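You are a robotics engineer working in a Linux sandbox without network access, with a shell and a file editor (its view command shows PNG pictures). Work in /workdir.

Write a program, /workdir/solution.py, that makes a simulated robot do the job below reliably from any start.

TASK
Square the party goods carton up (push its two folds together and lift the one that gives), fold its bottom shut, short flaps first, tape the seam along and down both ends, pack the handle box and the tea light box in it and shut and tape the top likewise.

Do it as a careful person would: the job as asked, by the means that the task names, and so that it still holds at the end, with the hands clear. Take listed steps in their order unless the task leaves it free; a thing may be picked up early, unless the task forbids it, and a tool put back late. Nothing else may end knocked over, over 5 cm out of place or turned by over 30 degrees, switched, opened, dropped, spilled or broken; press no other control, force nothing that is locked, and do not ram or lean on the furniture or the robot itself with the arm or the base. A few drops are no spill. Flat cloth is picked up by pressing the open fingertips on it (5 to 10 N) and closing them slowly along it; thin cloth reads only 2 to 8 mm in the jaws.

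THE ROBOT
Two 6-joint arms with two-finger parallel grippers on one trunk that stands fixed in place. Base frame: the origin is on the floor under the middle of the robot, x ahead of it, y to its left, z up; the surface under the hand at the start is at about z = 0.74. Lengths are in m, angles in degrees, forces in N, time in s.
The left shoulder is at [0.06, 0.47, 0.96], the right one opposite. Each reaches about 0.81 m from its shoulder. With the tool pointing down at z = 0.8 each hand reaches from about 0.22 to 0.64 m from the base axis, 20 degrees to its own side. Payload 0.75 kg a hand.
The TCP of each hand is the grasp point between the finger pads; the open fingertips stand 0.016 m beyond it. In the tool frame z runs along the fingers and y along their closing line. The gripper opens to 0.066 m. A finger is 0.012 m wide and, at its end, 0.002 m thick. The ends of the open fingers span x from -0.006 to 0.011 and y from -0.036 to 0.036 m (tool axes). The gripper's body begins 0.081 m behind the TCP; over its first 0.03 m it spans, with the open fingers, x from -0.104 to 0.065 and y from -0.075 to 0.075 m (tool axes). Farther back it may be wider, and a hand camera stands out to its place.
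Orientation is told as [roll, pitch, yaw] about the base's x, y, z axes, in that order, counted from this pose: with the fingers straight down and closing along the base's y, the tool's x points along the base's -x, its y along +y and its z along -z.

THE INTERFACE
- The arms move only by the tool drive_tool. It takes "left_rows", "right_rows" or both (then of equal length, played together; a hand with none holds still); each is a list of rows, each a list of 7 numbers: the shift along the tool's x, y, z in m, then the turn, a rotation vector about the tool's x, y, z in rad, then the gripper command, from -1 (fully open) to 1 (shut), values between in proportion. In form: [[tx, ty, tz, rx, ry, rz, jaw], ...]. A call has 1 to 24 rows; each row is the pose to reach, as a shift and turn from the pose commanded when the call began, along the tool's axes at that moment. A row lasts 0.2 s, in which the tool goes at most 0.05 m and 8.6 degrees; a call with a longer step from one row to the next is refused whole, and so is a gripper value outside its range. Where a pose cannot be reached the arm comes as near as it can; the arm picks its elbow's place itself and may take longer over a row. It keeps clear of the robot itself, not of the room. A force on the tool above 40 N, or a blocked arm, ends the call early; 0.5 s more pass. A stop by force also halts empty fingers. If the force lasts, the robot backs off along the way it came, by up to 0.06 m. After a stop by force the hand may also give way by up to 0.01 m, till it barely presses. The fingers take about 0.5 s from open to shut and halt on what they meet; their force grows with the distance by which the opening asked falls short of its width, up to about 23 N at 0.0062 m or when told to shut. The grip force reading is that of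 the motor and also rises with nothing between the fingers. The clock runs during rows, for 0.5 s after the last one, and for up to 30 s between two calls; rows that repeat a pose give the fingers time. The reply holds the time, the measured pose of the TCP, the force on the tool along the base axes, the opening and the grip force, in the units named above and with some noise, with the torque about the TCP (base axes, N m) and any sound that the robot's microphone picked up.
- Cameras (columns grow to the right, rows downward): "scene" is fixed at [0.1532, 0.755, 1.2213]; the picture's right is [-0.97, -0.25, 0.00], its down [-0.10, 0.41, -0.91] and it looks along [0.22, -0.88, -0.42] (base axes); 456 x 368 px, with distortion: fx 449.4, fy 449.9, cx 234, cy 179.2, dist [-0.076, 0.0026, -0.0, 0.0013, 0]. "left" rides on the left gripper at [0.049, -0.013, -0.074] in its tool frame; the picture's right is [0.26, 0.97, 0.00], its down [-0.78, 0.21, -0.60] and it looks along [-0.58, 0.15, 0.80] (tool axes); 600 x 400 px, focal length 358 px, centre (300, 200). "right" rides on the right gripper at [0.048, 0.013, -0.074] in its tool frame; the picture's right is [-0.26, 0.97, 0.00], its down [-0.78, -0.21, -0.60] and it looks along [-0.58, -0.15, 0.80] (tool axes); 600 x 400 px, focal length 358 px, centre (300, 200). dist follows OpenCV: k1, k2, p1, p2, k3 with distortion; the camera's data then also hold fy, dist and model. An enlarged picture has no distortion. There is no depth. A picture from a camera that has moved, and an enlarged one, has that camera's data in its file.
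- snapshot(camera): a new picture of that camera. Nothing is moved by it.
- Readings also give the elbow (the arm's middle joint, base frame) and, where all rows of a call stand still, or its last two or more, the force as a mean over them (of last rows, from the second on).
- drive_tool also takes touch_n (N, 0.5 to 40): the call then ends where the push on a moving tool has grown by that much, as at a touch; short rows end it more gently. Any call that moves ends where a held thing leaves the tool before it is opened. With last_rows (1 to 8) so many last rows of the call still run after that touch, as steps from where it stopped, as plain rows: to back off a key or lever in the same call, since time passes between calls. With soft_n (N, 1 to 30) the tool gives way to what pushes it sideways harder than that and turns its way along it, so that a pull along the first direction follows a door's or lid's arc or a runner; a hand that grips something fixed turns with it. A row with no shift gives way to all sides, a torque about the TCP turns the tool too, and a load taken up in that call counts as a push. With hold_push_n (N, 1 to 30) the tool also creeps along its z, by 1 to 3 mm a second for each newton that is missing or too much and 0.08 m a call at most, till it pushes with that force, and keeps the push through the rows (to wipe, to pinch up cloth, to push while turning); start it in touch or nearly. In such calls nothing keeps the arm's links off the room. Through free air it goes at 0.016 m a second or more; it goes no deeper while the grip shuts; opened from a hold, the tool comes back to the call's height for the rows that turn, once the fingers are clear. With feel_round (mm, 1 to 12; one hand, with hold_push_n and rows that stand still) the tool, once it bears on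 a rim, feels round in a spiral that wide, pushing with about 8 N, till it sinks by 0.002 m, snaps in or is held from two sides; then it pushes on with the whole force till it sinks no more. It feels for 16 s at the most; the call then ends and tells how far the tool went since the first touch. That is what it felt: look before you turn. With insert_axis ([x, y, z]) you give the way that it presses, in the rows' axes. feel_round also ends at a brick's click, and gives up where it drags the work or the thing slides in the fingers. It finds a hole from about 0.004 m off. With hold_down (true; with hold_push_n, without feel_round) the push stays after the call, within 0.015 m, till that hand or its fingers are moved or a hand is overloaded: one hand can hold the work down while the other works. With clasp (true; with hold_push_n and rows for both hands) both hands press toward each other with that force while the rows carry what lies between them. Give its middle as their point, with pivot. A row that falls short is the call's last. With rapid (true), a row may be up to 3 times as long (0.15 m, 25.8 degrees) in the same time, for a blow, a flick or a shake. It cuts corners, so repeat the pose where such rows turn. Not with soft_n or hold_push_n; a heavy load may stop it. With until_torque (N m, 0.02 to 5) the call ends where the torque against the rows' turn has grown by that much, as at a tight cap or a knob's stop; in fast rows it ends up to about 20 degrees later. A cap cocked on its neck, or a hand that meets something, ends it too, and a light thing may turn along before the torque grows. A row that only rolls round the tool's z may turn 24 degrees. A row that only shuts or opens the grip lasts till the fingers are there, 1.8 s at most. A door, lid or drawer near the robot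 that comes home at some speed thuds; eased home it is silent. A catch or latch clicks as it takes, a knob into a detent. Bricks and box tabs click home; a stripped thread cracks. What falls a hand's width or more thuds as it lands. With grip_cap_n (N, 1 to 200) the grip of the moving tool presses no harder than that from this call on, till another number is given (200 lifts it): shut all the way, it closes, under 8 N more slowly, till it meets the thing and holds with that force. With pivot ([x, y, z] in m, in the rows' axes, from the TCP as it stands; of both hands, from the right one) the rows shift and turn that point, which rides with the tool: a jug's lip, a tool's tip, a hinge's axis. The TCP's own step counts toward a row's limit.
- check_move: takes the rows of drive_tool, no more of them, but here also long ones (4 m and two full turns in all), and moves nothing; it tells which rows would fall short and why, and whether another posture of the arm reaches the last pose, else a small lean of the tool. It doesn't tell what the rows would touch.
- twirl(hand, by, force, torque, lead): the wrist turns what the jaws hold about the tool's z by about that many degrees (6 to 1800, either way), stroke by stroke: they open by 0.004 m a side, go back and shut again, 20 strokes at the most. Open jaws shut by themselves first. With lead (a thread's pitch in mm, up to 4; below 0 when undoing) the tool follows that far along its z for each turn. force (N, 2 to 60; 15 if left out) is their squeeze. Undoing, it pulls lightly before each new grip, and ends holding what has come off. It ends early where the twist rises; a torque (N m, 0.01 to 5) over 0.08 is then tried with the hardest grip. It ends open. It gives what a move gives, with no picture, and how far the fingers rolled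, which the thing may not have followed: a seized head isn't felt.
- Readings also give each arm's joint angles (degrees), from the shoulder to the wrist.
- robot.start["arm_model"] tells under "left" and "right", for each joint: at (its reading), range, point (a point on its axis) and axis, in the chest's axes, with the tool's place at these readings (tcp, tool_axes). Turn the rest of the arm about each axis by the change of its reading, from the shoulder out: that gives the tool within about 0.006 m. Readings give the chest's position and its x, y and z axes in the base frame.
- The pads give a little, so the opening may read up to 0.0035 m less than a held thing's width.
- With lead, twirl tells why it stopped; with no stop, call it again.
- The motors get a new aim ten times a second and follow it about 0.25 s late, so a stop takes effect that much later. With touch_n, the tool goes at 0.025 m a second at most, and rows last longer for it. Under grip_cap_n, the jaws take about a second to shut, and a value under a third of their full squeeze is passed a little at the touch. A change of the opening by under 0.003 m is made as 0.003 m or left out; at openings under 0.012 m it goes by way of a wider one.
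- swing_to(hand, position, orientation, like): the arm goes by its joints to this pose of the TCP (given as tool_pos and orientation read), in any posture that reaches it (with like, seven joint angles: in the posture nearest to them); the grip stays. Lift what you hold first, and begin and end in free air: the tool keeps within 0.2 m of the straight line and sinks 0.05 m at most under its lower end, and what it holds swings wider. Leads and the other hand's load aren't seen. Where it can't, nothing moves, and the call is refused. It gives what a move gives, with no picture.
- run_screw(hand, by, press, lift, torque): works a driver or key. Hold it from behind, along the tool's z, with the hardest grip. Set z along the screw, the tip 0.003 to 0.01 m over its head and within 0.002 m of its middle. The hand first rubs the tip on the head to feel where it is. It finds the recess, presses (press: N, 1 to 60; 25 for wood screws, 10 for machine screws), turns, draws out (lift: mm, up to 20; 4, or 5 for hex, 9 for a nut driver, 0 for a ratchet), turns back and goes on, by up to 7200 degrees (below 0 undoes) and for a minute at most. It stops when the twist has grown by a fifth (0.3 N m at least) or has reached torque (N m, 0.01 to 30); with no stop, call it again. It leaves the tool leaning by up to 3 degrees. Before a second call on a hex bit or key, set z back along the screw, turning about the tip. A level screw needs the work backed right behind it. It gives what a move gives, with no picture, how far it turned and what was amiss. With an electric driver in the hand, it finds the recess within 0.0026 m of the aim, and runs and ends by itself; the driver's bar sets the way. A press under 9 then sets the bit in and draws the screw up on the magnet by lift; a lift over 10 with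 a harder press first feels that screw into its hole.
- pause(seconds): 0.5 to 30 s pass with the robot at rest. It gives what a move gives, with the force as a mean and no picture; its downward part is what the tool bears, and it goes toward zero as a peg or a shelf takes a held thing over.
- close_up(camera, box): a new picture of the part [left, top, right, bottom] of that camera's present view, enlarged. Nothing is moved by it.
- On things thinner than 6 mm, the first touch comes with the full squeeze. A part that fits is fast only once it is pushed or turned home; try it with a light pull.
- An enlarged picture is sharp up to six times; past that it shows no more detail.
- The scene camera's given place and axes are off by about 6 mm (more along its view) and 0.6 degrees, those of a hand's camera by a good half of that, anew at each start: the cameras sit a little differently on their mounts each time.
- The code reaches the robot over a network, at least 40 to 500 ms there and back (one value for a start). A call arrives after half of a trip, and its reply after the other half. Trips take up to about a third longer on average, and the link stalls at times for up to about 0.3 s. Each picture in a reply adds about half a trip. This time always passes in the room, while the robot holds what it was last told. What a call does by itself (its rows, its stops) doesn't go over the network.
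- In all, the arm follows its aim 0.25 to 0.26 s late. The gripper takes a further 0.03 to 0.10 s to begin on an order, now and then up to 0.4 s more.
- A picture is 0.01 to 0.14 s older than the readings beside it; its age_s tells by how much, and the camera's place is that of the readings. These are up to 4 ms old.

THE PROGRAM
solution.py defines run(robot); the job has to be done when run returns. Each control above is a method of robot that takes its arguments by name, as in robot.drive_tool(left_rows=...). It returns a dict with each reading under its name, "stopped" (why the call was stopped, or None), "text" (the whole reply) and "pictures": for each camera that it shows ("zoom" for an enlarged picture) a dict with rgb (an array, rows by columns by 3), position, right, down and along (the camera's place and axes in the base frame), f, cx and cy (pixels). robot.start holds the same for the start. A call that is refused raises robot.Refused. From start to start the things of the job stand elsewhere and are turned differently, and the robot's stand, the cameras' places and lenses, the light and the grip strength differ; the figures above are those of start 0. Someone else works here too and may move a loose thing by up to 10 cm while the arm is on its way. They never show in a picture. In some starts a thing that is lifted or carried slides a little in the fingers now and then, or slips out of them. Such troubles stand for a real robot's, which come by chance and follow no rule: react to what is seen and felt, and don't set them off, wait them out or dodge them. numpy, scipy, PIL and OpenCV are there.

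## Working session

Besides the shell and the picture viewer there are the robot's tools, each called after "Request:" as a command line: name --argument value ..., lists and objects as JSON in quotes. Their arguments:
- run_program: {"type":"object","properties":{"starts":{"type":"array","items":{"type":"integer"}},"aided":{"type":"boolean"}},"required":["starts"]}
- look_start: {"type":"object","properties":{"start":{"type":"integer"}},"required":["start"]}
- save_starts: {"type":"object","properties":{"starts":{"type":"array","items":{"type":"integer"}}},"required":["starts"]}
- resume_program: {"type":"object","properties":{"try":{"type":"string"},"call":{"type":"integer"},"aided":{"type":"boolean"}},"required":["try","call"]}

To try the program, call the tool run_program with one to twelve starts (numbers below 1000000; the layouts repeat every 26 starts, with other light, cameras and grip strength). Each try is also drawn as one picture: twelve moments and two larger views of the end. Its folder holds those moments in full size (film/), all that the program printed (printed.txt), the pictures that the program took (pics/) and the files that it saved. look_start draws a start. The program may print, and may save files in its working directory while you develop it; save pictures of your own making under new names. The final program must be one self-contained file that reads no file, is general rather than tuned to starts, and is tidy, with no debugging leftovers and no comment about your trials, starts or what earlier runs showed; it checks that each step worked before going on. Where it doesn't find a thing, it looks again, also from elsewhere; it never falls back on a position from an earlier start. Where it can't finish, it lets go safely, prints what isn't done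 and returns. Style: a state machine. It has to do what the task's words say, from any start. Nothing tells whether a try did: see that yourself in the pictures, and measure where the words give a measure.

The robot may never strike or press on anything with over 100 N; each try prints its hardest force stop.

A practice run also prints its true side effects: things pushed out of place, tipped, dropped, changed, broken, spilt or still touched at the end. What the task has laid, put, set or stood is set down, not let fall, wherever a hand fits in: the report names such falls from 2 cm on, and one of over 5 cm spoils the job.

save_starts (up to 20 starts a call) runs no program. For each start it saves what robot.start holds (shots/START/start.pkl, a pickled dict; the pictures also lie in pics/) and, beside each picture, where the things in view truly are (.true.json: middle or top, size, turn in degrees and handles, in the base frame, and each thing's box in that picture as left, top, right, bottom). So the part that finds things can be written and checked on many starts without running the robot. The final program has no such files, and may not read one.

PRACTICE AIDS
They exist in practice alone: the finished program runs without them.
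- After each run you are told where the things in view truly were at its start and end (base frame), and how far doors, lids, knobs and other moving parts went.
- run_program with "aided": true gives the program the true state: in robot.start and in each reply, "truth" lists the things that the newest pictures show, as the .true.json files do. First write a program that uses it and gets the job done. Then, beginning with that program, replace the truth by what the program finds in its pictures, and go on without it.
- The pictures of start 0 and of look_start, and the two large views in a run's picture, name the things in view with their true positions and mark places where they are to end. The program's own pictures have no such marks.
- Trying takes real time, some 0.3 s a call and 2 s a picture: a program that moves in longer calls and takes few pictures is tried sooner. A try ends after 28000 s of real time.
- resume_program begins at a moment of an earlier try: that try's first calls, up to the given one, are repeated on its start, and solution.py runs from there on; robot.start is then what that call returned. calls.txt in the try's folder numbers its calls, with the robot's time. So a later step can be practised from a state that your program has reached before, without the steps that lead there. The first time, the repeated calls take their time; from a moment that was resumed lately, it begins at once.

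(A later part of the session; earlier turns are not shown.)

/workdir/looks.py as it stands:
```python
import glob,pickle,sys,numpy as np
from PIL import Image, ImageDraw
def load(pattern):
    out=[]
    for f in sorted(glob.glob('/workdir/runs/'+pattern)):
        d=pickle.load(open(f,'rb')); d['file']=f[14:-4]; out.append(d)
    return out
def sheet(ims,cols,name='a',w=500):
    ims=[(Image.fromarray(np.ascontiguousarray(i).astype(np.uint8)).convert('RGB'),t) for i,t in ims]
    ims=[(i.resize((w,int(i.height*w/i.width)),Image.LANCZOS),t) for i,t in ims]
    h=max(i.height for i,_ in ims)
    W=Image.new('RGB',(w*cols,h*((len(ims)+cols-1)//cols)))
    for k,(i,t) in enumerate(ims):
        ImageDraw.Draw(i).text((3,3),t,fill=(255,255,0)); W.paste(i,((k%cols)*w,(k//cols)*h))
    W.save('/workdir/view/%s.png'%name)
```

View /workdir/view/a.png

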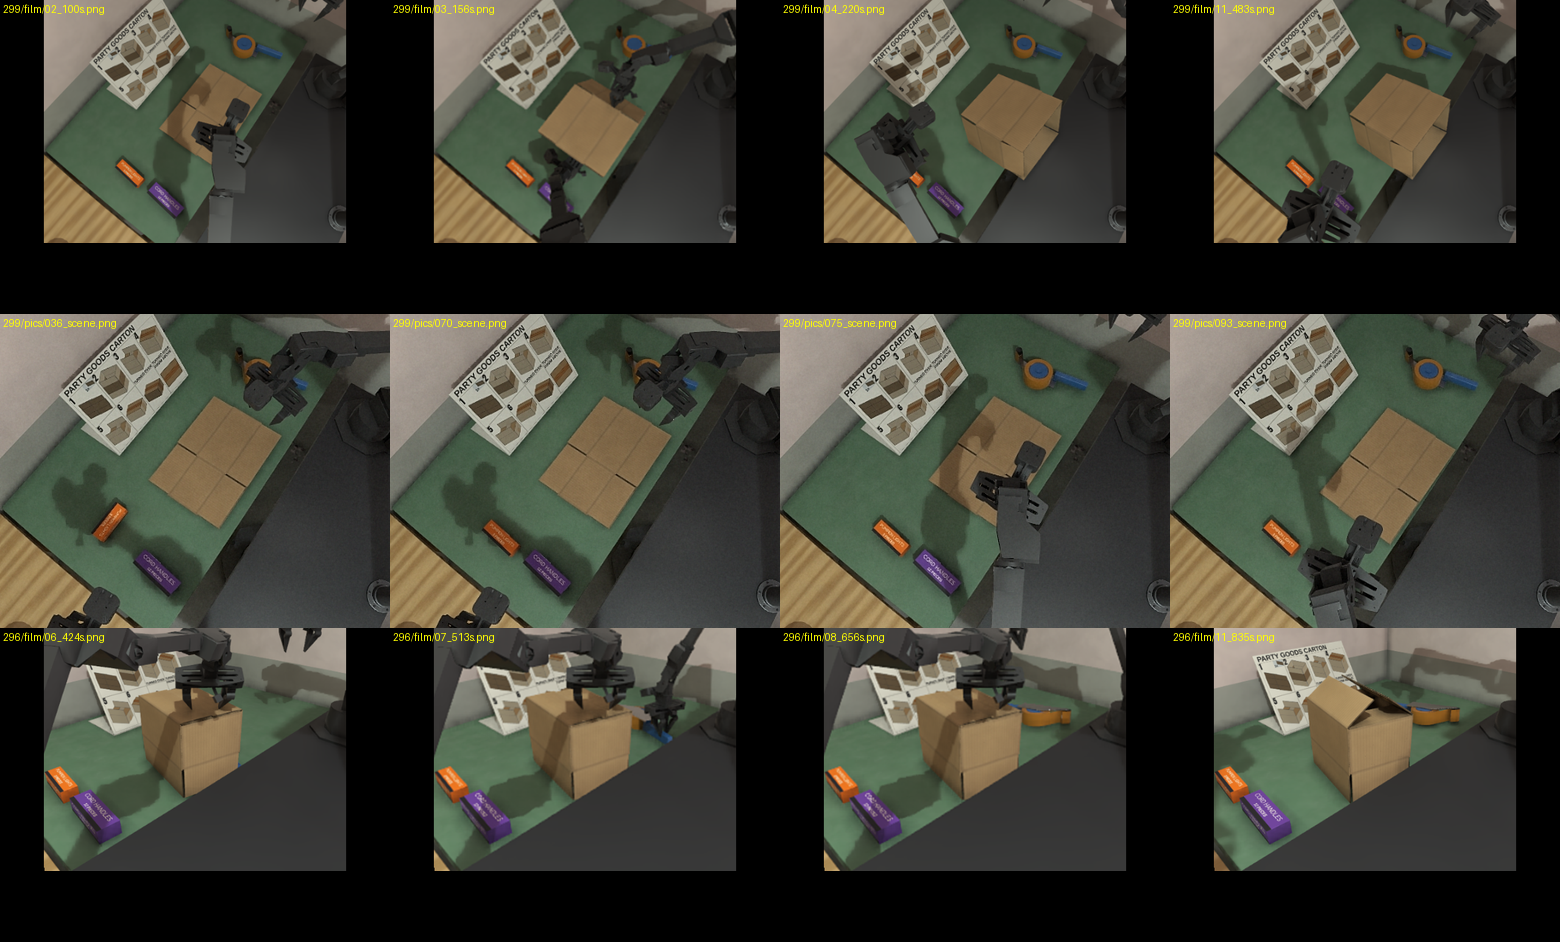

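Request:
run_program --starts '[305,306,307,308,309,310,311,312]'

```text
start 305: the program ran to its end; ended at 1087 s after 656 calls; force stops 0; side effects: none; picture: runs/178_start305/film.png
truly, at the start (base frame, m): party goods carton middle [0.335, 0.013, 0.742], turned -95.0 degrees; handle box middle [0.359, 0.301, 0.759], turned 87.0 degrees; party goods carton inside top [0.281, 0.017, 0.828], turned -95.0 degrees; tea light box middle [0.482, 0.263, 0.758], turned 174.0 degrees; party goods carton left wall middle [0.338, 0.048, 0.749], turned to 2.0 degrees (shut 90.0, open 0.0); party goods carton left bottom flap middle [0.239, 0.056, 0.749], turned to 0.0 degrees (shut 90.0, open 0.0); party goods carton front bottom flap middle [0.232, 0.021, 0.742], turned to 0.0 degrees (shut 90.0, open 0.0); party goods carton back wall middle [0.322, -0.156, 0.752], turned to 178.0 degrees (shut 90.0, open 0.0); party goods carton back bottom flap middle [0.218, -0.148, 0.752], turned to 0.0 degrees (shut 90.0, open 0.0); party goods carton left top flap middle [0.438, 0.04, 0.749], turned to 0.0 degrees (shut 90.0, open 0.0); party goods carton front top flap middle [0.439, 0.005, 0.742], turned to 0.0 degrees (shut 90.0, open 0.0); party goods carton back top flap middle [0.425, -0.165, 0.752], turned to 0.0 degrees (shut 90.0, open 0.0)
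truly, at the end (base frame, m): party goods carton middle [0.385, -0.192, 0.802], turned 167.0 degrees; carton leaflet middle [0.737, -0.251, 0.873], turned -91.0 degrees; party goods carton back top flap middle [0.411, -0.064, 0.863], turned to 90.0 degrees (shut 90.0, open 0.0); party goods carton left top flap middle [0.479, -0.126, 0.859], turned to 89.8 degrees (shut 90.0, open 0.0); party goods carton back wall middle [0.421, -0.022, 0.802], turned to 91.4 degrees (shut 90.0, open 0.0); party goods carton left wall middle [0.521, -0.135, 0.802], turned to 88.6 degrees (shut 90.0, open 0.0); party goods carton right top flap middle [0.327, -0.087, 0.859], turned to 90.0 degrees (shut 90.0, open 0.0); party goods carton front top flap middle [0.395, -0.15, 0.863], turned to 89.8 degrees (shut 90.0, open 0.0); party goods carton right wall middle [0.284, -0.078, 0.802], turned to 88.6 degrees (shut 90.0, open 0.0); blue tape gun middle [0.437, -0.558, 0.769], turned 3.0 degrees
truly, parts that move: party goods carton left wall turns from 90 (shut) to 0 (open) degrees: 2 at the start, 2 to 135 on the way, 88.6 at the end; party goods carton left bottom flap turns from 90 (shut) to 0 (open) degrees: 0 at the start, -2.3 to 160.9 on the way, 89.8 at the end; party goods carton front bottom flap turns from 90 (shut) to 0 (open) degrees: 0 at the start, -2.1 to 90.4 on the way, 90 at the end; party goods carton back wall turns from 90 (shut) to 0 (open) degrees: 178 at the start, 45 to 178 on the way, 91.4 at the end; party goods carton back bottom flap turns from 90 (shut) to 0 (open) degrees: 0 at the start, -6.2 to 90.4 on the way, 90 at the end; party goods carton left top flap turns from 90 (shut) to 0 (open) degrees: 0 at the start, 0 to 148.7 on the way, 89.8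 at the end; party goods carton front top flap turns from 90 (shut) to 0 (open) degrees: 0 at the start, -11.3 to 90.3 on the way, 89.8 at the end; party goods carton back top flap turns from 90 (shut) to 0 (open) degrees: 0 at the start, -14.8 to 90.3 on the way, 90 at the end
The carton is packed, shut and taped.

start 306: the program ran to its end; ended at 1233 s after 731 calls; force stops 0; side effects: none; picture: runs/178_start306/film.png
truly, at the start (base frame, m): party goods carton middle [0.337, -0.141, 0.742], turned -79.0 degrees; handle box middle [0.323, 0.063, 0.759], turned 166.0 degrees; party goods carton inside top [0.284, -0.151, 0.828], turned -79.0 degrees; tea light box middle [0.448, 0.262, 0.758], turned 94.0 degrees; party goods carton back wall middle [0.369, -0.308, 0.752], turned to 178.0 degrees (shut 90.0, open 0.0); party goods carton back top flap middle [0.471, -0.288, 0.752], turned to 0.0 degrees (shut 90.0, open 0.0); party goods carton back bottom flap middle [0.267, -0.327, 0.752], turned to 0.0 degrees (shut 90.0, open 0.0); party goods carton front top flap middle [0.439, -0.121, 0.742], turned to 0.0 degrees (shut 90.0, open 0.0); party goods carton left wall middle [0.331, -0.106, 0.749], turned to 2.0 degrees (shut 90.0, open 0.0); party goods carton left top flap middle [0.429, -0.088, 0.749], turned to 0.0 degrees (shut 90.0, open 0.0); party goods carton front bottom flap middle [0.235, -0.16, 0.742], turned to 0.0 degrees (shut 90.0, open 0.0); party goods carton left bottom flap middle [0.233, -0.125, 0.749], turned to 0.0 degrees (shut 90.0, open 0.0); blue tape gun middle [0.365, -0.52, 0.769], turned 5.0 degrees; carton leaflet middle [0.693, -0.096, 0.873], turned -92.0 degrees
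truly, at the end (base frame, m): party goods carton middle [0.373, -0.201, 0.802], turned 169.0 degrees; party goods carton back top flap middle [0.394, -0.072, 0.863], turned to 90.4 degrees (shut 90.0, open 0.0); party goods carton back wall middle [0.402, -0.03, 0.802], turned to 91.2 degrees (shut 90.0, open 0.0); party goods carton left top flap middle [0.465, -0.131, 0.858], turned to 91.6 degrees (shut 90.0, open 0.0); party goods carton right top flap middle [0.311, -0.1, 0.857], turned to 93.4 degrees (shut 90.0, open 0.0); party goods carton front top flap middle [0.381, -0.159, 0.863], turned to 90.1 degrees (shut 90.0, open 0.0); party goods carton left wall middle [0.508, -0.138, 0.802], turned to 88.8 degrees (shut 90.0, open 0.0); carton leaflet middle [0.693, -0.096, 0.873], turned -92.0 degrees; party goods carton right wall middle [0.268, -0.093, 0.802], turned to 88.8 degrees (shut 90.0, open 0.0); blue tape gun middle [0.354, -0.52, 0.769], turned 4.0 degrees
truly, parts that move: party goods carton back wall turns from 90 (shut) to 0 (open) degrees: 178 at the start, 45 to 178 on the way, 91.2 at the end; party goods carton back top flap turns from 90 (shut) to 0 (open) degrees: 0 at the start, -12.8 to 90.4 on the way, 90.4 at the end; party goods carton back bottom flap turns from 90 (shut) to 0 (open) degrees: 0 at the start, -6.6 to 90.5 on the way, 90 at the end; party goods carton front top flap turns from 90 (shut) to 0 (open) degrees: 0 at the start, -10.8 to 90.5 on the way, 90.1 at the end; party goods carton left wall turns from 90 (shut) to 0 (open) degrees: 2 at the start, 2 to 135 on the way, 88.8 at the end; party goods carton left top flap turns from 90 (shut) to 0 (open) degrees: 0 at the start, -0.6 to 149.2 on the way, 91.6 at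 the end; party goods carton front bottom flap turns from 90 (shut) to 0 (open) degrees: 0 at the start, -5.7 to 90.6 on the way, 90 at the end; party goods carton left bottom flap turns from 90 (shut) to 0 (open) degrees: 0 at the start, -1.1 to 163.9 on the way, 89.8 at the end
make_room: stopped in row 7 (left hand): the held thing left the tool
The carton is packed, shut and taped.

start 307: the program ran to its end; ended at 2101 s after 1273 calls; force stops 0; side effects: none; picture: runs/178_start307/film.png
truly, at the start (base frame, m): handle box middle [0.527, 0.256, 0.759], turned -52.0 degrees; party goods carton inside top [0.37, -0.091, 0.828], turned -70.0 degrees; tea light box middle [0.654, 0.102, 0.758], turned 23.0 degrees; party goods carton front bottom flap middle [0.324, -0.108, 0.742], turned to 0.0 degrees (shut 90.0, open 0.0); party goods carton left bottom flap middle [0.315, -0.074, 0.749], turned to 0.0 degrees (shut 90.0, open 0.0); party goods carton back bottom flap middle [0.383, -0.267, 0.752], turned to 0.0 degrees (shut 90.0, open 0.0); party goods carton left wall middle [0.409, -0.039, 0.749], turned to 2.0 degrees (shut 90.0, open 0.0); party goods carton back wall middle [0.48, -0.231, 0.752], turned to 178.0 degrees (shut 90.0, open 0.0); party goods carton left top flap middle [0.502, -0.004, 0.749], turned to 0.0 degrees (shut 90.0, open 0.0); party goods carton front top flap middle [0.518, -0.035, 0.742], turned to 0.0 degrees (shut 90.0, open 0.0); cord end middle [0.341, 0.573, 0.746], turned 0.0 degrees; cord end middle [0.387, 0.573, 0.746], turned 180.0 degrees; party goods carton back top flap middle [0.578, -0.194, 0.752], turned to 0.0 degrees (shut 90.0, open 0.0); small bucket middle [0.56, 0.644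, 0.794], turned -102.0 degrees; small bucket middle [0.575, 0.812, 0.794], turned -76.0 degrees
truly, at the end (base frame, m): party goods carton middle [0.38, -0.199, 0.802], turned 168.0 degrees; party goods carton back top flap middle [0.401, -0.07, 0.863], turned to 90.3 degrees (shut 90.0, open 0.0); party goods carton back wall middle [0.41, -0.028, 0.802], turned to 92.2 degrees (shut 90.0, open 0.0); party goods carton right top flap middle [0.318, -0.096, 0.857], turned to 93.3 degrees (shut 90.0, open 0.0); party goods carton left top flap middle [0.472, -0.131, 0.859], turned to 90.4 degrees (shut 90.0, open 0.0); carton leaflet middle [0.78, -0.219, 0.873], turned -91.0 degrees; party goods carton front top flap middle [0.389, -0.157, 0.863], turned to 90.0 degrees (shut 90.0, open 0.0); party goods carton left wall middle [0.514, -0.139, 0.802], turned to 87.8 degrees (shut 90.0, open 0.0); party goods carton right wall middle [0.276, -0.088, 0.802], turned to 87.8 degrees (shut 90.0, open 0.0); blue tape gun middle [0.533, -0.605, 0.769], turned 23.0 degrees
truly, parts that move: party goods carton front bottom flap turns from 90 (shut) to 0 (open) degrees: 0 at the start, -7.1 to 90.7 on the way, 90 at the end; party goods carton left bottom flap turns from 90 (shut) to 0 (open) degrees: 0 at the start, 0 to 167.9 on the way, 89.8 at the end; party goods carton back bottom flap turns from 90 (shut) to 0 (open) degrees: 0 at the start, -6.4 to 90.4 on the way, 90 at the end; party goods carton left wall turns from 90 (shut) to 0 (open) degrees: 2 at the start, 2 to 129.4 on the way, 87.8 at the end; party goods carton back wall turns from 90 (shut) to 0 (open) degrees: 178 at the start, 50.6 to 178 on the way, 92.2 at the end; party goods carton left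 top flap turns from 90 (shut) to 0 (open) degrees: 0 at the start, -1.3 to 149.1 on the way, 90.4 at the end; party goods carton front top flap turns from 90 (shut) to 0 (open) degrees: 0 at the start, -10.8 to 90.4 on the way, 90 at the end; party goods carton back top flap turns from 90 (shut) to 0 (open) degrees: 0 at the start, -12.6 to 90.4 on the way, 90.3 at the end
make_room: stopped in row 7 (left hand): the held thing left the tool
take_gun: stopped in row 12 (right hand): the held thing left the tool
The carton is packed, shut and taped.

start 308: the program ran to its end; ended at 1162 s after 690 calls; force stops 0; side effects: none; picture: runs/178_start308/film.png
truly, at the start (base frame, m): party goods carton middle [0.386, -0.298, 0.742], turned -93.0 degrees; handle box middle [0.278, 0.023, 0.759], turned -6.0 degrees; party goods carton inside top [0.332, -0.295, 0.828], turned -93.0 degrees; tea light box middle [0.404, -0.06, 0.758], turned 87.0 degrees; party goods carton left bottom flap middle [0.288, -0.258, 0.749], turned to 0.0 degrees (shut 90.0, open 0.0); party goods carton left wall middle [0.388, -0.262, 0.749], turned to 2.0 degrees (shut 90.0, open 0.0); party goods carton front bottom flap middle [0.283, -0.293, 0.742], turned to 0.0 degrees (shut 90.0, open 0.0); party goods carton back bottom flap middle [0.275, -0.463, 0.752], turned to 0.0 degrees (shut 90.0, open 0.0); party goods carton back wall middle [0.379, -0.467, 0.752], turned to 178.0 degrees (shut 90.0, open 0.0); party goods carton left top flap middle [0.488, -0.267, 0.749], turned to 0.0 degrees (shut 90.0, open 0.0); party goods carton front top flap middle [0.49, -0.302, 0.742], turned to 0.0 degrees (shut 90.0, open 0.0); party goods carton back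 top flap middle [0.482, -0.472, 0.752], turned to 0.0 degrees (shut 90.0, open 0.0)
truly, at the end (base frame, m): party goods carton middle [0.375, -0.197, 0.802], turned 168.0 degrees; carton leaflet middle [0.692, -0.314, 0.873], turned -90.0 degrees; party goods carton back top flap middle [0.397, -0.068, 0.863], turned to 90.3 degrees (shut 90.0, open 0.0); party goods carton back wall middle [0.406, -0.026, 0.802], turned to 92.0 degrees (shut 90.0, open 0.0); party goods carton left top flap middle [0.467, -0.129, 0.859], turned to 90.0 degrees (shut 90.0, open 0.0); party goods carton right top flap middle [0.314, -0.093, 0.859], turned to 90.8 degrees (shut 90.0, open 0.0); party goods carton left wall middle [0.51, -0.137, 0.802], turned to 88.0 degrees (shut 90.0, open 0.0); party goods carton front top flap middle [0.384, -0.154, 0.863], turned to 89.9 degrees (shut 90.0, open 0.0); party goods carton right wall middle [0.271, -0.086, 0.802], turned to 88.0 degrees (shut 90.0, open 0.0); party goods carton back bottom flap middle [0.397, -0.068, 0.742], turned to 90.0 degrees (shut 90.0, open 0.0)
truly, parts that move: party goods carton left bottom flap turns from 90 (shut) to 0 (open) degrees: 0 at the start, -1.9 to 161.7 on the way, 89.7 at the end; party goods carton left wall turns from 90 (shut) to 0 (open) degrees: 2 at the start, 2 to 131.3 on the way, 88 at the end; party goods carton front bottom flap turns from 90 (shut) to 0 (open) degrees: 0 at the start, -4.6 to 90.3 on the way, 90 at the end; party goods carton back bottom flap turns from 90 (shut) to 0 (open) degrees: 0 at the start, -5.4 to 90.3 on the way, 90 at the end; party goods carton back wall turns from 90 (shut) to 0 (open) degrees: 178 at the start, 48.7 to 178 on the way, 92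 at the end; party goods carton left top flap turns from 90 (shut) to 0 (open) degrees: 0 at the start, 0 to 148.9 on the way, 90 at the end; party goods carton front top flap turns from 90 (shut) to 0 (open) degrees: 0 at the start, -11.6 to 90.3 on the way, 89.9 at the end; party goods carton back top flap turns from 90 (shut) to 0 (open) degrees: 0 at the start, -14.7 to 90.3 on the way, 90.3 at the end
The carton is packed, shut and taped.

start 309: the program ran to its end; ended at 1467 s after 723 calls; force stops 0; side effects: none; picture: runs/178_start309/film.png
truly, at the start (base frame, m): handle box middle [0.384, -0.008, 0.759], turned 140.0 degrees; party goods carton inside top [0.433, -0.245, 0.828], turned -92.0 degrees; tea light box middle [0.556, 0.004, 0.758], turned -72.0 degrees; small bucket middle [0.51, 0.544, 0.794], turned -102.0 degrees; small bucket middle [0.525, 0.712, 0.794], turned -76.0 degrees; party goods carton front bottom flap middle [0.384, -0.244, 0.742], turned to 0.0 degrees (shut 90.0, open 0.0); party goods carton left bottom flap middle [0.389, -0.209, 0.749], turned to 0.0 degrees (shut 90.0, open 0.0); party goods carton back bottom flap middle [0.378, -0.413, 0.752], turned to 0.0 degrees (shut 90.0, open 0.0); cord end middle [0.291, 0.473, 0.746], turned 0.0 degrees; party goods carton left wall middle [0.489, -0.212, 0.749], turned to 2.0 degrees (shut 90.0, open 0.0); party goods carton back wall middle [0.482, -0.417, 0.752], turned to 178.0 degrees (shut 90.0, open 0.0); small bucket middle [0.515, 0.88, 0.794], turned -86.0 degrees; party goods carton left top flap middle [0.589, -0.216, 0.749], turned to 0.0 degrees (shut 90.0, open 0.0); party goods carton front top flap middle [0.591, -0.251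, 0.742], turned to 0.0 degrees (shut 90.0, open 0.0); party goods carton back top flap middle [0.585, -0.421, 0.752], turned to 0.0 degrees (shut 90.0, open 0.0)
truly, at the end (base frame, m): party goods carton middle [0.374, -0.201, 0.802], turned 164.0 degrees; party goods carton back top flap middle [0.405, -0.074, 0.863], turned to 90.2 degrees (shut 90.0, open 0.0); party goods carton back wall middle [0.417, -0.033, 0.802], turned to 92.0 degrees (shut 90.0, open 0.0); carton leaflet middle [0.738, -0.264, 0.873], turned -88.0 degrees; party goods carton right top flap middle [0.32, -0.094, 0.856], turned to 94.5 degrees (shut 90.0, open 0.0); party goods carton left top flap middle [0.471, -0.14, 0.859], turned to 89.9 degrees (shut 90.0, open 0.0); party goods carton front top flap middle [0.386, -0.16, 0.863], turned to 90.1 degrees (shut 90.0, open 0.0); party goods carton left wall middle [0.512, -0.151, 0.802], turned to 88.0 degrees (shut 90.0, open 0.0); party goods carton right wall middle [0.278, -0.083, 0.802], turned to 88.0 degrees (shut 90.0, open 0.0)
truly, parts that move: party goods carton front bottom flap turns from 90 (shut) to 0 (open) degrees: 0 at the start, -7 to 90.5 on the way, 90 at the end; party goods carton left bottom flap turns from 90 (shut) to 0 (open) degrees: 0 at the start, 0 to 167.1 on the way, 89.8 at the end; party goods carton back bottom flap turns from 90 (shut) to 0 (open) degrees: 0 at the start, -3.7 to 90.4 on the way, 90 at the end; party goods carton left wall turns from 90 (shut) to 0 (open) degrees: 2 at the start, 2 to 129.6 on the way, 88 at the end; party goods carton back wall turns from 90 (shut) to 0 (open) degrees: 178 at the start, 50.4 to 178 on the way, 92 at the end; party goods carton left top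 flap turns from 90 (shut) to 0 (open) degrees: 0 at the start, -2.9 to 149 on the way, 89.9 at the end; party goods carton front top flap turns from 90 (shut) to 0 (open) degrees: 0 at the start, -14.7 to 90.4 on the way, 90.1 at the end; party goods carton back top flap turns from 90 (shut) to 0 (open) degrees: 0 at the start, -11.5 to 90.4 on the way, 90.2 at the end
The carton is packed, shut and taped.

start 310: the program ran to its end; ended at 1330 s after 672 calls; force stops 0; side effects: none; picture: runs/178_start310/film.png
truly, at the start (base frame, m): handle box middle [0.246, 0.298, 0.759], turned -51.0 degrees; party goods carton inside top [0.275, -0.03, 0.828], turned -90.0 degrees; tea light box middle [0.484, 0.224, 0.758], turned 111.0 degrees; blue tape gun middle [0.354, -0.501, 0.769], turned 10.0 degrees; party goods carton left wall middle [0.33, 0.005, 0.749], turned to 2.0 degrees (shut 90.0, open 0.0); party goods carton left top flap middle [0.43, 0.005, 0.749], turned to 0.0 degrees (shut 90.0, open 0.0); party goods carton right top flap middle [0.43, -0.235, 0.745], turned to -0.0 degrees (shut 90.0, open 0.0); party goods carton left bottom flap middle [0.23, 0.005, 0.749], turned to 0.0 degrees (shut 90.0, open 0.0); party goods carton front top flap middle [0.434, -0.03, 0.742], turned to 0.0 degrees (shut 90.0, open 0.0); party goods carton back top flap middle [0.434, -0.2, 0.752], turned to 0.0 degrees (shut 90.0, open 0.0); party goods carton back wall middle [0.33, -0.2, 0.752], turned to 178.0 degrees (shut 90.0, open 0.0); party goods carton front bottom flap middle [0.226, -0.03, 0.742], turned to 0.0 degrees (shut 90.0, open 0.0); party goods carton back bottom flap middle [0.226, -0.2, 0.752], turned to 0.0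 degrees (shut 90.0, open 0.0)
truly, at the end (base frame, m): party goods carton middle [0.38, -0.202, 0.802], turned 167.0 degrees; party goods carton back top flap middle [0.409, -0.075, 0.863], turned to 90.3 degrees (shut 90.0, open 0.0); party goods carton back wall middle [0.419, -0.033, 0.802], turned to 90.4 degrees (shut 90.0, open 0.0); party goods carton left top flap middle [0.476, -0.136, 0.859], turned to 90.8 degrees (shut 90.0, open 0.0); party goods carton right top flap middle [0.323, -0.099, 0.857], turned to 92.2 degrees (shut 90.0, open 0.0); party goods carton left wall middle [0.518, -0.146, 0.802], turned to 89.6 degrees (shut 90.0, open 0.0); carton leaflet middle [0.714, -0.135, 0.873], turned -90.0 degrees; party goods carton front top flap middle [0.39, -0.16, 0.863], turned to 90.3 degrees (shut 90.0, open 0.0); party goods carton right wall middle [0.281, -0.089, 0.802], turned to 89.6 degrees (shut 90.0, open 0.0); blue tape gun middle [0.354, -0.498, 0.769], turned 10.0 degrees
truly, parts that move: party goods carton left wall turns from 90 (shut) to 0 (open) degrees: 2 at the start, 2 to 133.9 on the way, 89.6 at the end; party goods carton left top flap turns from 90 (shut) to 0 (open) degrees: 0 at the start, 0 to 148.8 on the way, 90.8 at the end; party goods carton right top flap turns from 90 (shut) to 0 (open) degrees: -0 at the start, -0 to 163.3 on the way, 92.2 at the end; party goods carton left bottom flap turns from 90 (shut) to 0 (open) degrees: 0 at the start, 0 to 163.8 on the way, 89.8 at the end; party goods carton front top flap turns from 90 (shut) to 0 (open) degrees: 0 at the start, -9.7 to 90.4 on the way, 90.3 at the end; party goods carton back top flap turns from 90 (shut) to 0 (open) degrees: 0 at the start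, -10 to 90.4 on the way, 90.3 at the end; party goods carton back wall turns from 90 (shut) to 0 (open) degrees: 178 at the start, 46.1 to 178 on the way, 90.4 at the end; party goods carton front bottom flap turns from 90 (shut) to 0 (open) degrees: 0 at the start, -4.2 to 90.9 on the way, 90 at the end
The carton is packed, shut and taped.

start 311: the program ran to its end; ended at 1207 s after 771 calls; force stops 0; side effects: none; picture: runs/178_start311/film.png
truly, at the start (base frame, m): party goods carton middle [0.398, -0.076, 0.742], turned -62.0 degrees; handle box middle [0.358, 0.215, 0.759], turned -54.0 degrees; party goods carton inside top [0.35, -0.101, 0.828], turned -62.0 degrees; tea light box middle [0.573, 0.136, 0.758], turned 141.0 degrees; cord end middle [0.337, 0.623, 0.746], turned 180.0 degrees; small bucket middle [0.51, 0.694, 0.794], turned -102.0 degrees; party goods carton left bottom flap middle [0.293, -0.091, 0.749], turned to 0.0 degrees (shut 90.0, open 0.0); party goods carton front bottom flap middle [0.306, -0.124, 0.742], turned to 0.0 degrees (shut 90.0, open 0.0); party goods carton left wall middle [0.382, -0.045, 0.749], turned to 2.0 degrees (shut 90.0, open 0.0); small bucket middle [0.525, 0.862, 0.794], turned -76.0 degrees; party goods carton back bottom flap middle [0.385, -0.275, 0.752], turned to 0.0 degrees (shut 90.0, open 0.0); party goods carton back wall middle [0.477, -0.227, 0.752], turned to 178.0 degrees (shut 90.0, open 0.0); party goods carton left top flap middle [0.47, 0.001, 0.749], turned to 0.0 degrees (shut 90.0, open 0.0); party goods carton front top flap middle [0.49, -0.028, 0.742], turned to 0.0 degrees (shut 90.0, open 0.0); party goods carton back top flap middle [0.569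, -0.178, 0.752], turned to 0.0 degrees (shut 90.0, open 0.0); small bucket middle [0.515, 1.03, 0.794], turned -86.0 degrees
truly, at the end (base frame, m): party goods carton middle [0.367, -0.199, 0.802], turned 164.0 degrees; party goods carton back top flap middle [0.397, -0.072, 0.863], turned to 90.2 degrees (shut 90.0, open 0.0); party goods carton back wall middle [0.409, -0.031, 0.802], turned to 92.3 degrees (shut 90.0, open 0.0); party goods carton right top flap middle [0.313, -0.091, 0.858], turned to 91.9 degrees (shut 90.0, open 0.0); party goods carton left top flap middle [0.463, -0.138, 0.859], turned to 89.9 degrees (shut 90.0, open 0.0); party goods carton left wall middle [0.505, -0.149, 0.802], turned to 87.7 degrees (shut 90.0, open 0.0); party goods carton front top flap middle [0.379, -0.158, 0.863], turned to 90.2 degrees (shut 90.0, open 0.0); party goods carton right wall middle [0.271, -0.081, 0.802], turned to 87.7 degrees (shut 90.0, open 0.0); blue tape gun middle [0.531, -0.589, 0.769], turned -9.0 degrees; carton leaflet middle [0.77, -0.085, 0.873], turned -88.0 degrees
truly, parts that move: party goods carton left bottom flap turns from 90 (shut) to 0 (open) degrees: 0 at the start, 0 to 165 on the way, 89.8 at the end; party goods carton front bottom flap turns from 90 (shut) to 0 (open) degrees: 0 at the start, -4.4 to 90.5 on the way, 90 at the end; party goods carton left wall turns from 90 (shut) to 0 (open) degrees: 2 at the start, 2 to 135 on the way, 87.7 at the end; party goods carton back bottom flap turns from 90 (shut) to 0 (open) degrees: 0 at the start, -2.4 to 90.4 on the way, 90 at the end; party goods carton back wall turns from 90 (shut) to 0 (open) degrees: 178 at the start, 45 to 178 on the way, 92.3 at the end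; party goods carton left top flap turns from 90 (shut) to 0 (open) degrees: 0 at the start, -0.6 to 149.1 on the way, 89.9 at the end; party goods carton front top flap turns from 90 (shut) to 0 (open) degrees: 0 at the start, -12 to 90.3 on the way, 90.2 at the end; party goods carton back top flap turns from 90 (shut) to 0 (open) degrees: 0 at the start, -12.3 to 90.3 on the way, 90.2 at the end
square_up: stopped in row 10 (right hand): the held thing left the tool
The carton is packed, shut and taped.

start 312: the program ran to its end; ended at 1173 s after 697 calls; force stops 0; side effects: none; picture: runs/178_start312/film.png
truly, at the start (base frame, m): handle box middle [0.27, 0.193, 0.759], turned -99.0 degrees; party goods carton inside top [0.222, -0.15, 0.828], turned -64.0 degrees; tea light box middle [0.443, 0.113, 0.758], turned -46.0 degrees; party goods carton back top flap middle [0.438, -0.233, 0.752], turned to 0.0 degrees (shut 90.0, open 0.0); party goods carton back wall middle [0.345, -0.279, 0.752], turned to 178.0 degrees (shut 90.0, open 0.0); party goods carton left top flap middle [0.345, -0.051, 0.749], turned to 0.0 degrees (shut 90.0, open 0.0); carton leaflet middle [0.694, -0.292, 0.873], turned -97.0 degrees; party goods carton back bottom flap middle [0.252, -0.324, 0.752], turned to 0.0 degrees (shut 90.0, open 0.0); party goods carton front top flap middle [0.364, -0.08, 0.742], turned to 0.0 degrees (shut 90.0, open 0.0); party goods carton left wall middle [0.255, -0.094, 0.749], turned to 2.0 degrees (shut 90.0, open 0.0); party goods carton left bottom flap middle [0.165, -0.138, 0.749], turned to 0.0 degrees (shut 90.0, open 0.0); party goods carton front bottom flap middle [0.177, -0.172, 0.742], turned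 to 0.0 degrees (shut 90.0, open 0.0); blue tape gun middle [0.374, -0.638, 0.769], turned 13.0 degrees
truly, at the end (base frame, m): party goods carton middle [0.387, -0.192, 0.802], turned 170.0 degrees; carton leaflet middle [0.694, -0.292, 0.873], turned -97.0 degrees; party goods carton back top flap middle [0.406, -0.063, 0.863], turned to 90.2 degrees (shut 90.0, open 0.0); party goods carton left top flap middle [0.477, -0.121, 0.859], turned to 89.9 degrees (shut 90.0, open 0.0); party goods carton back wall middle [0.413, -0.02, 0.802], turned to 91.7 degrees (shut 90.0, open 0.0); party goods carton right top flap middle [0.323, -0.091, 0.858], turned to 91.1 degrees (shut 90.0, open 0.0); party goods carton left wall middle [0.52, -0.128, 0.802], turned to 88.3 degrees (shut 90.0, open 0.0); party goods carton front top flap middle [0.394, -0.149, 0.863], turned to 89.5 degrees (shut 90.0, open 0.0); party goods carton right wall middle [0.28, -0.084, 0.802], turned to 88.3 degrees (shut 90.0, open 0.0)
truly, parts that move: party goods carton back top flap turns from 90 (shut) to 0 (open) degrees: 0 at the start, -12 to 90.3 on the way, 90.2 at the end; party goods carton back wall turns from 90 (shut) to 0 (open) degrees: 178 at the start, 51.4 to 178 on the way, 91.7 at the end; party goods carton left top flap turns from 90 (shut) to 0 (open) degrees: 0 at the start, -0.5 to 148.8 on the way, 89.9 at the end; party goods carton back bottom flap turns from 90 (shut) to 0 (open) degrees: 0 at the start, -5.1 to 90.4 on the way, 90 at the end; party goods carton front top flap turns from 90 (shut) to 0 (open) degrees: 0 at the start, -9.6 to 90.3 on the way, 89.5 at the end; party goods carton left wall turns from 90 (shut) to 0 (open) degrees: 2 at the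 start, 2 to 128.6 on the way, 88.3 at the end; party goods carton left bottom flap turns from 90 (shut) to 0 (open) degrees: 0 at the start, -0.6 to 163.5 on the way, 89.8 at the end; party goods carton front bottom flap turns from 90 (shut) to 0 (open) degrees: 0 at the start, -3 to 90.3 on the way, 90 at the end
The carton is packed, shut and taped.
```

```bash
cd /workdir; cmp solution.py /tmp/final_177.py && echo same; timeout 25 python3 - <<'E'
import sys,glob; sys.path.insert(0,'/workdir')
import numpy as np
from PIL import Image
from looks import sheet
ims=[]
L=lambda f:np.array(Image.open(f).convert('RGB'))
for d in sorted(glob.glob('runs/17[78]_start*')):
    if d[-3:] in ('296','299'): continue
    fs=sorted(glob.glob(d+'/pics/*.png'),key=lambda f:int(f.split('/')[-1].split('_')[0]))
    cams=''.join(f.split('_')[-1][0] for f in fs); j=cams.find('lrs',cams.rfind('ls')+2)
    ims+=[(L(fs[j-1])[10:310,130:500],d[-3:]),(L(fs[-3])[100:400,130:500],''),(np.clip(L(fs[-2])[100:400,150:520]*1.8,0,255),'')]
sheet(ims,9,'a',200)
E
```

```text
same
```

View /workdir/view/a.png

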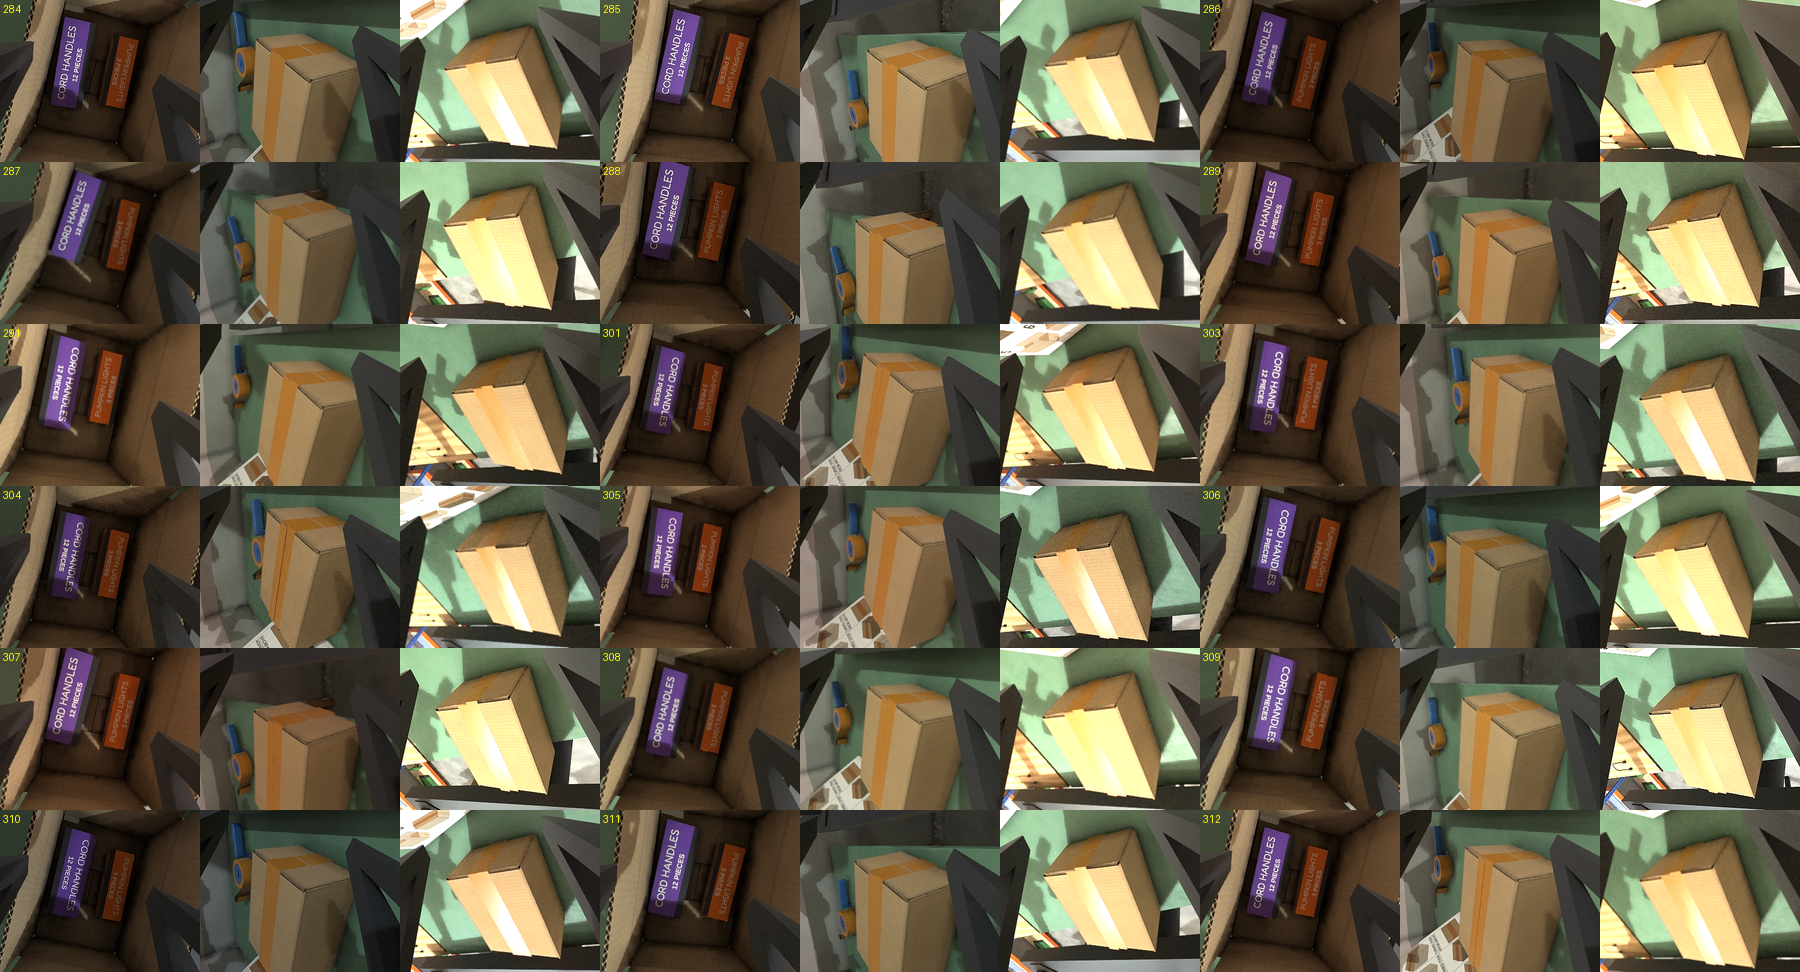

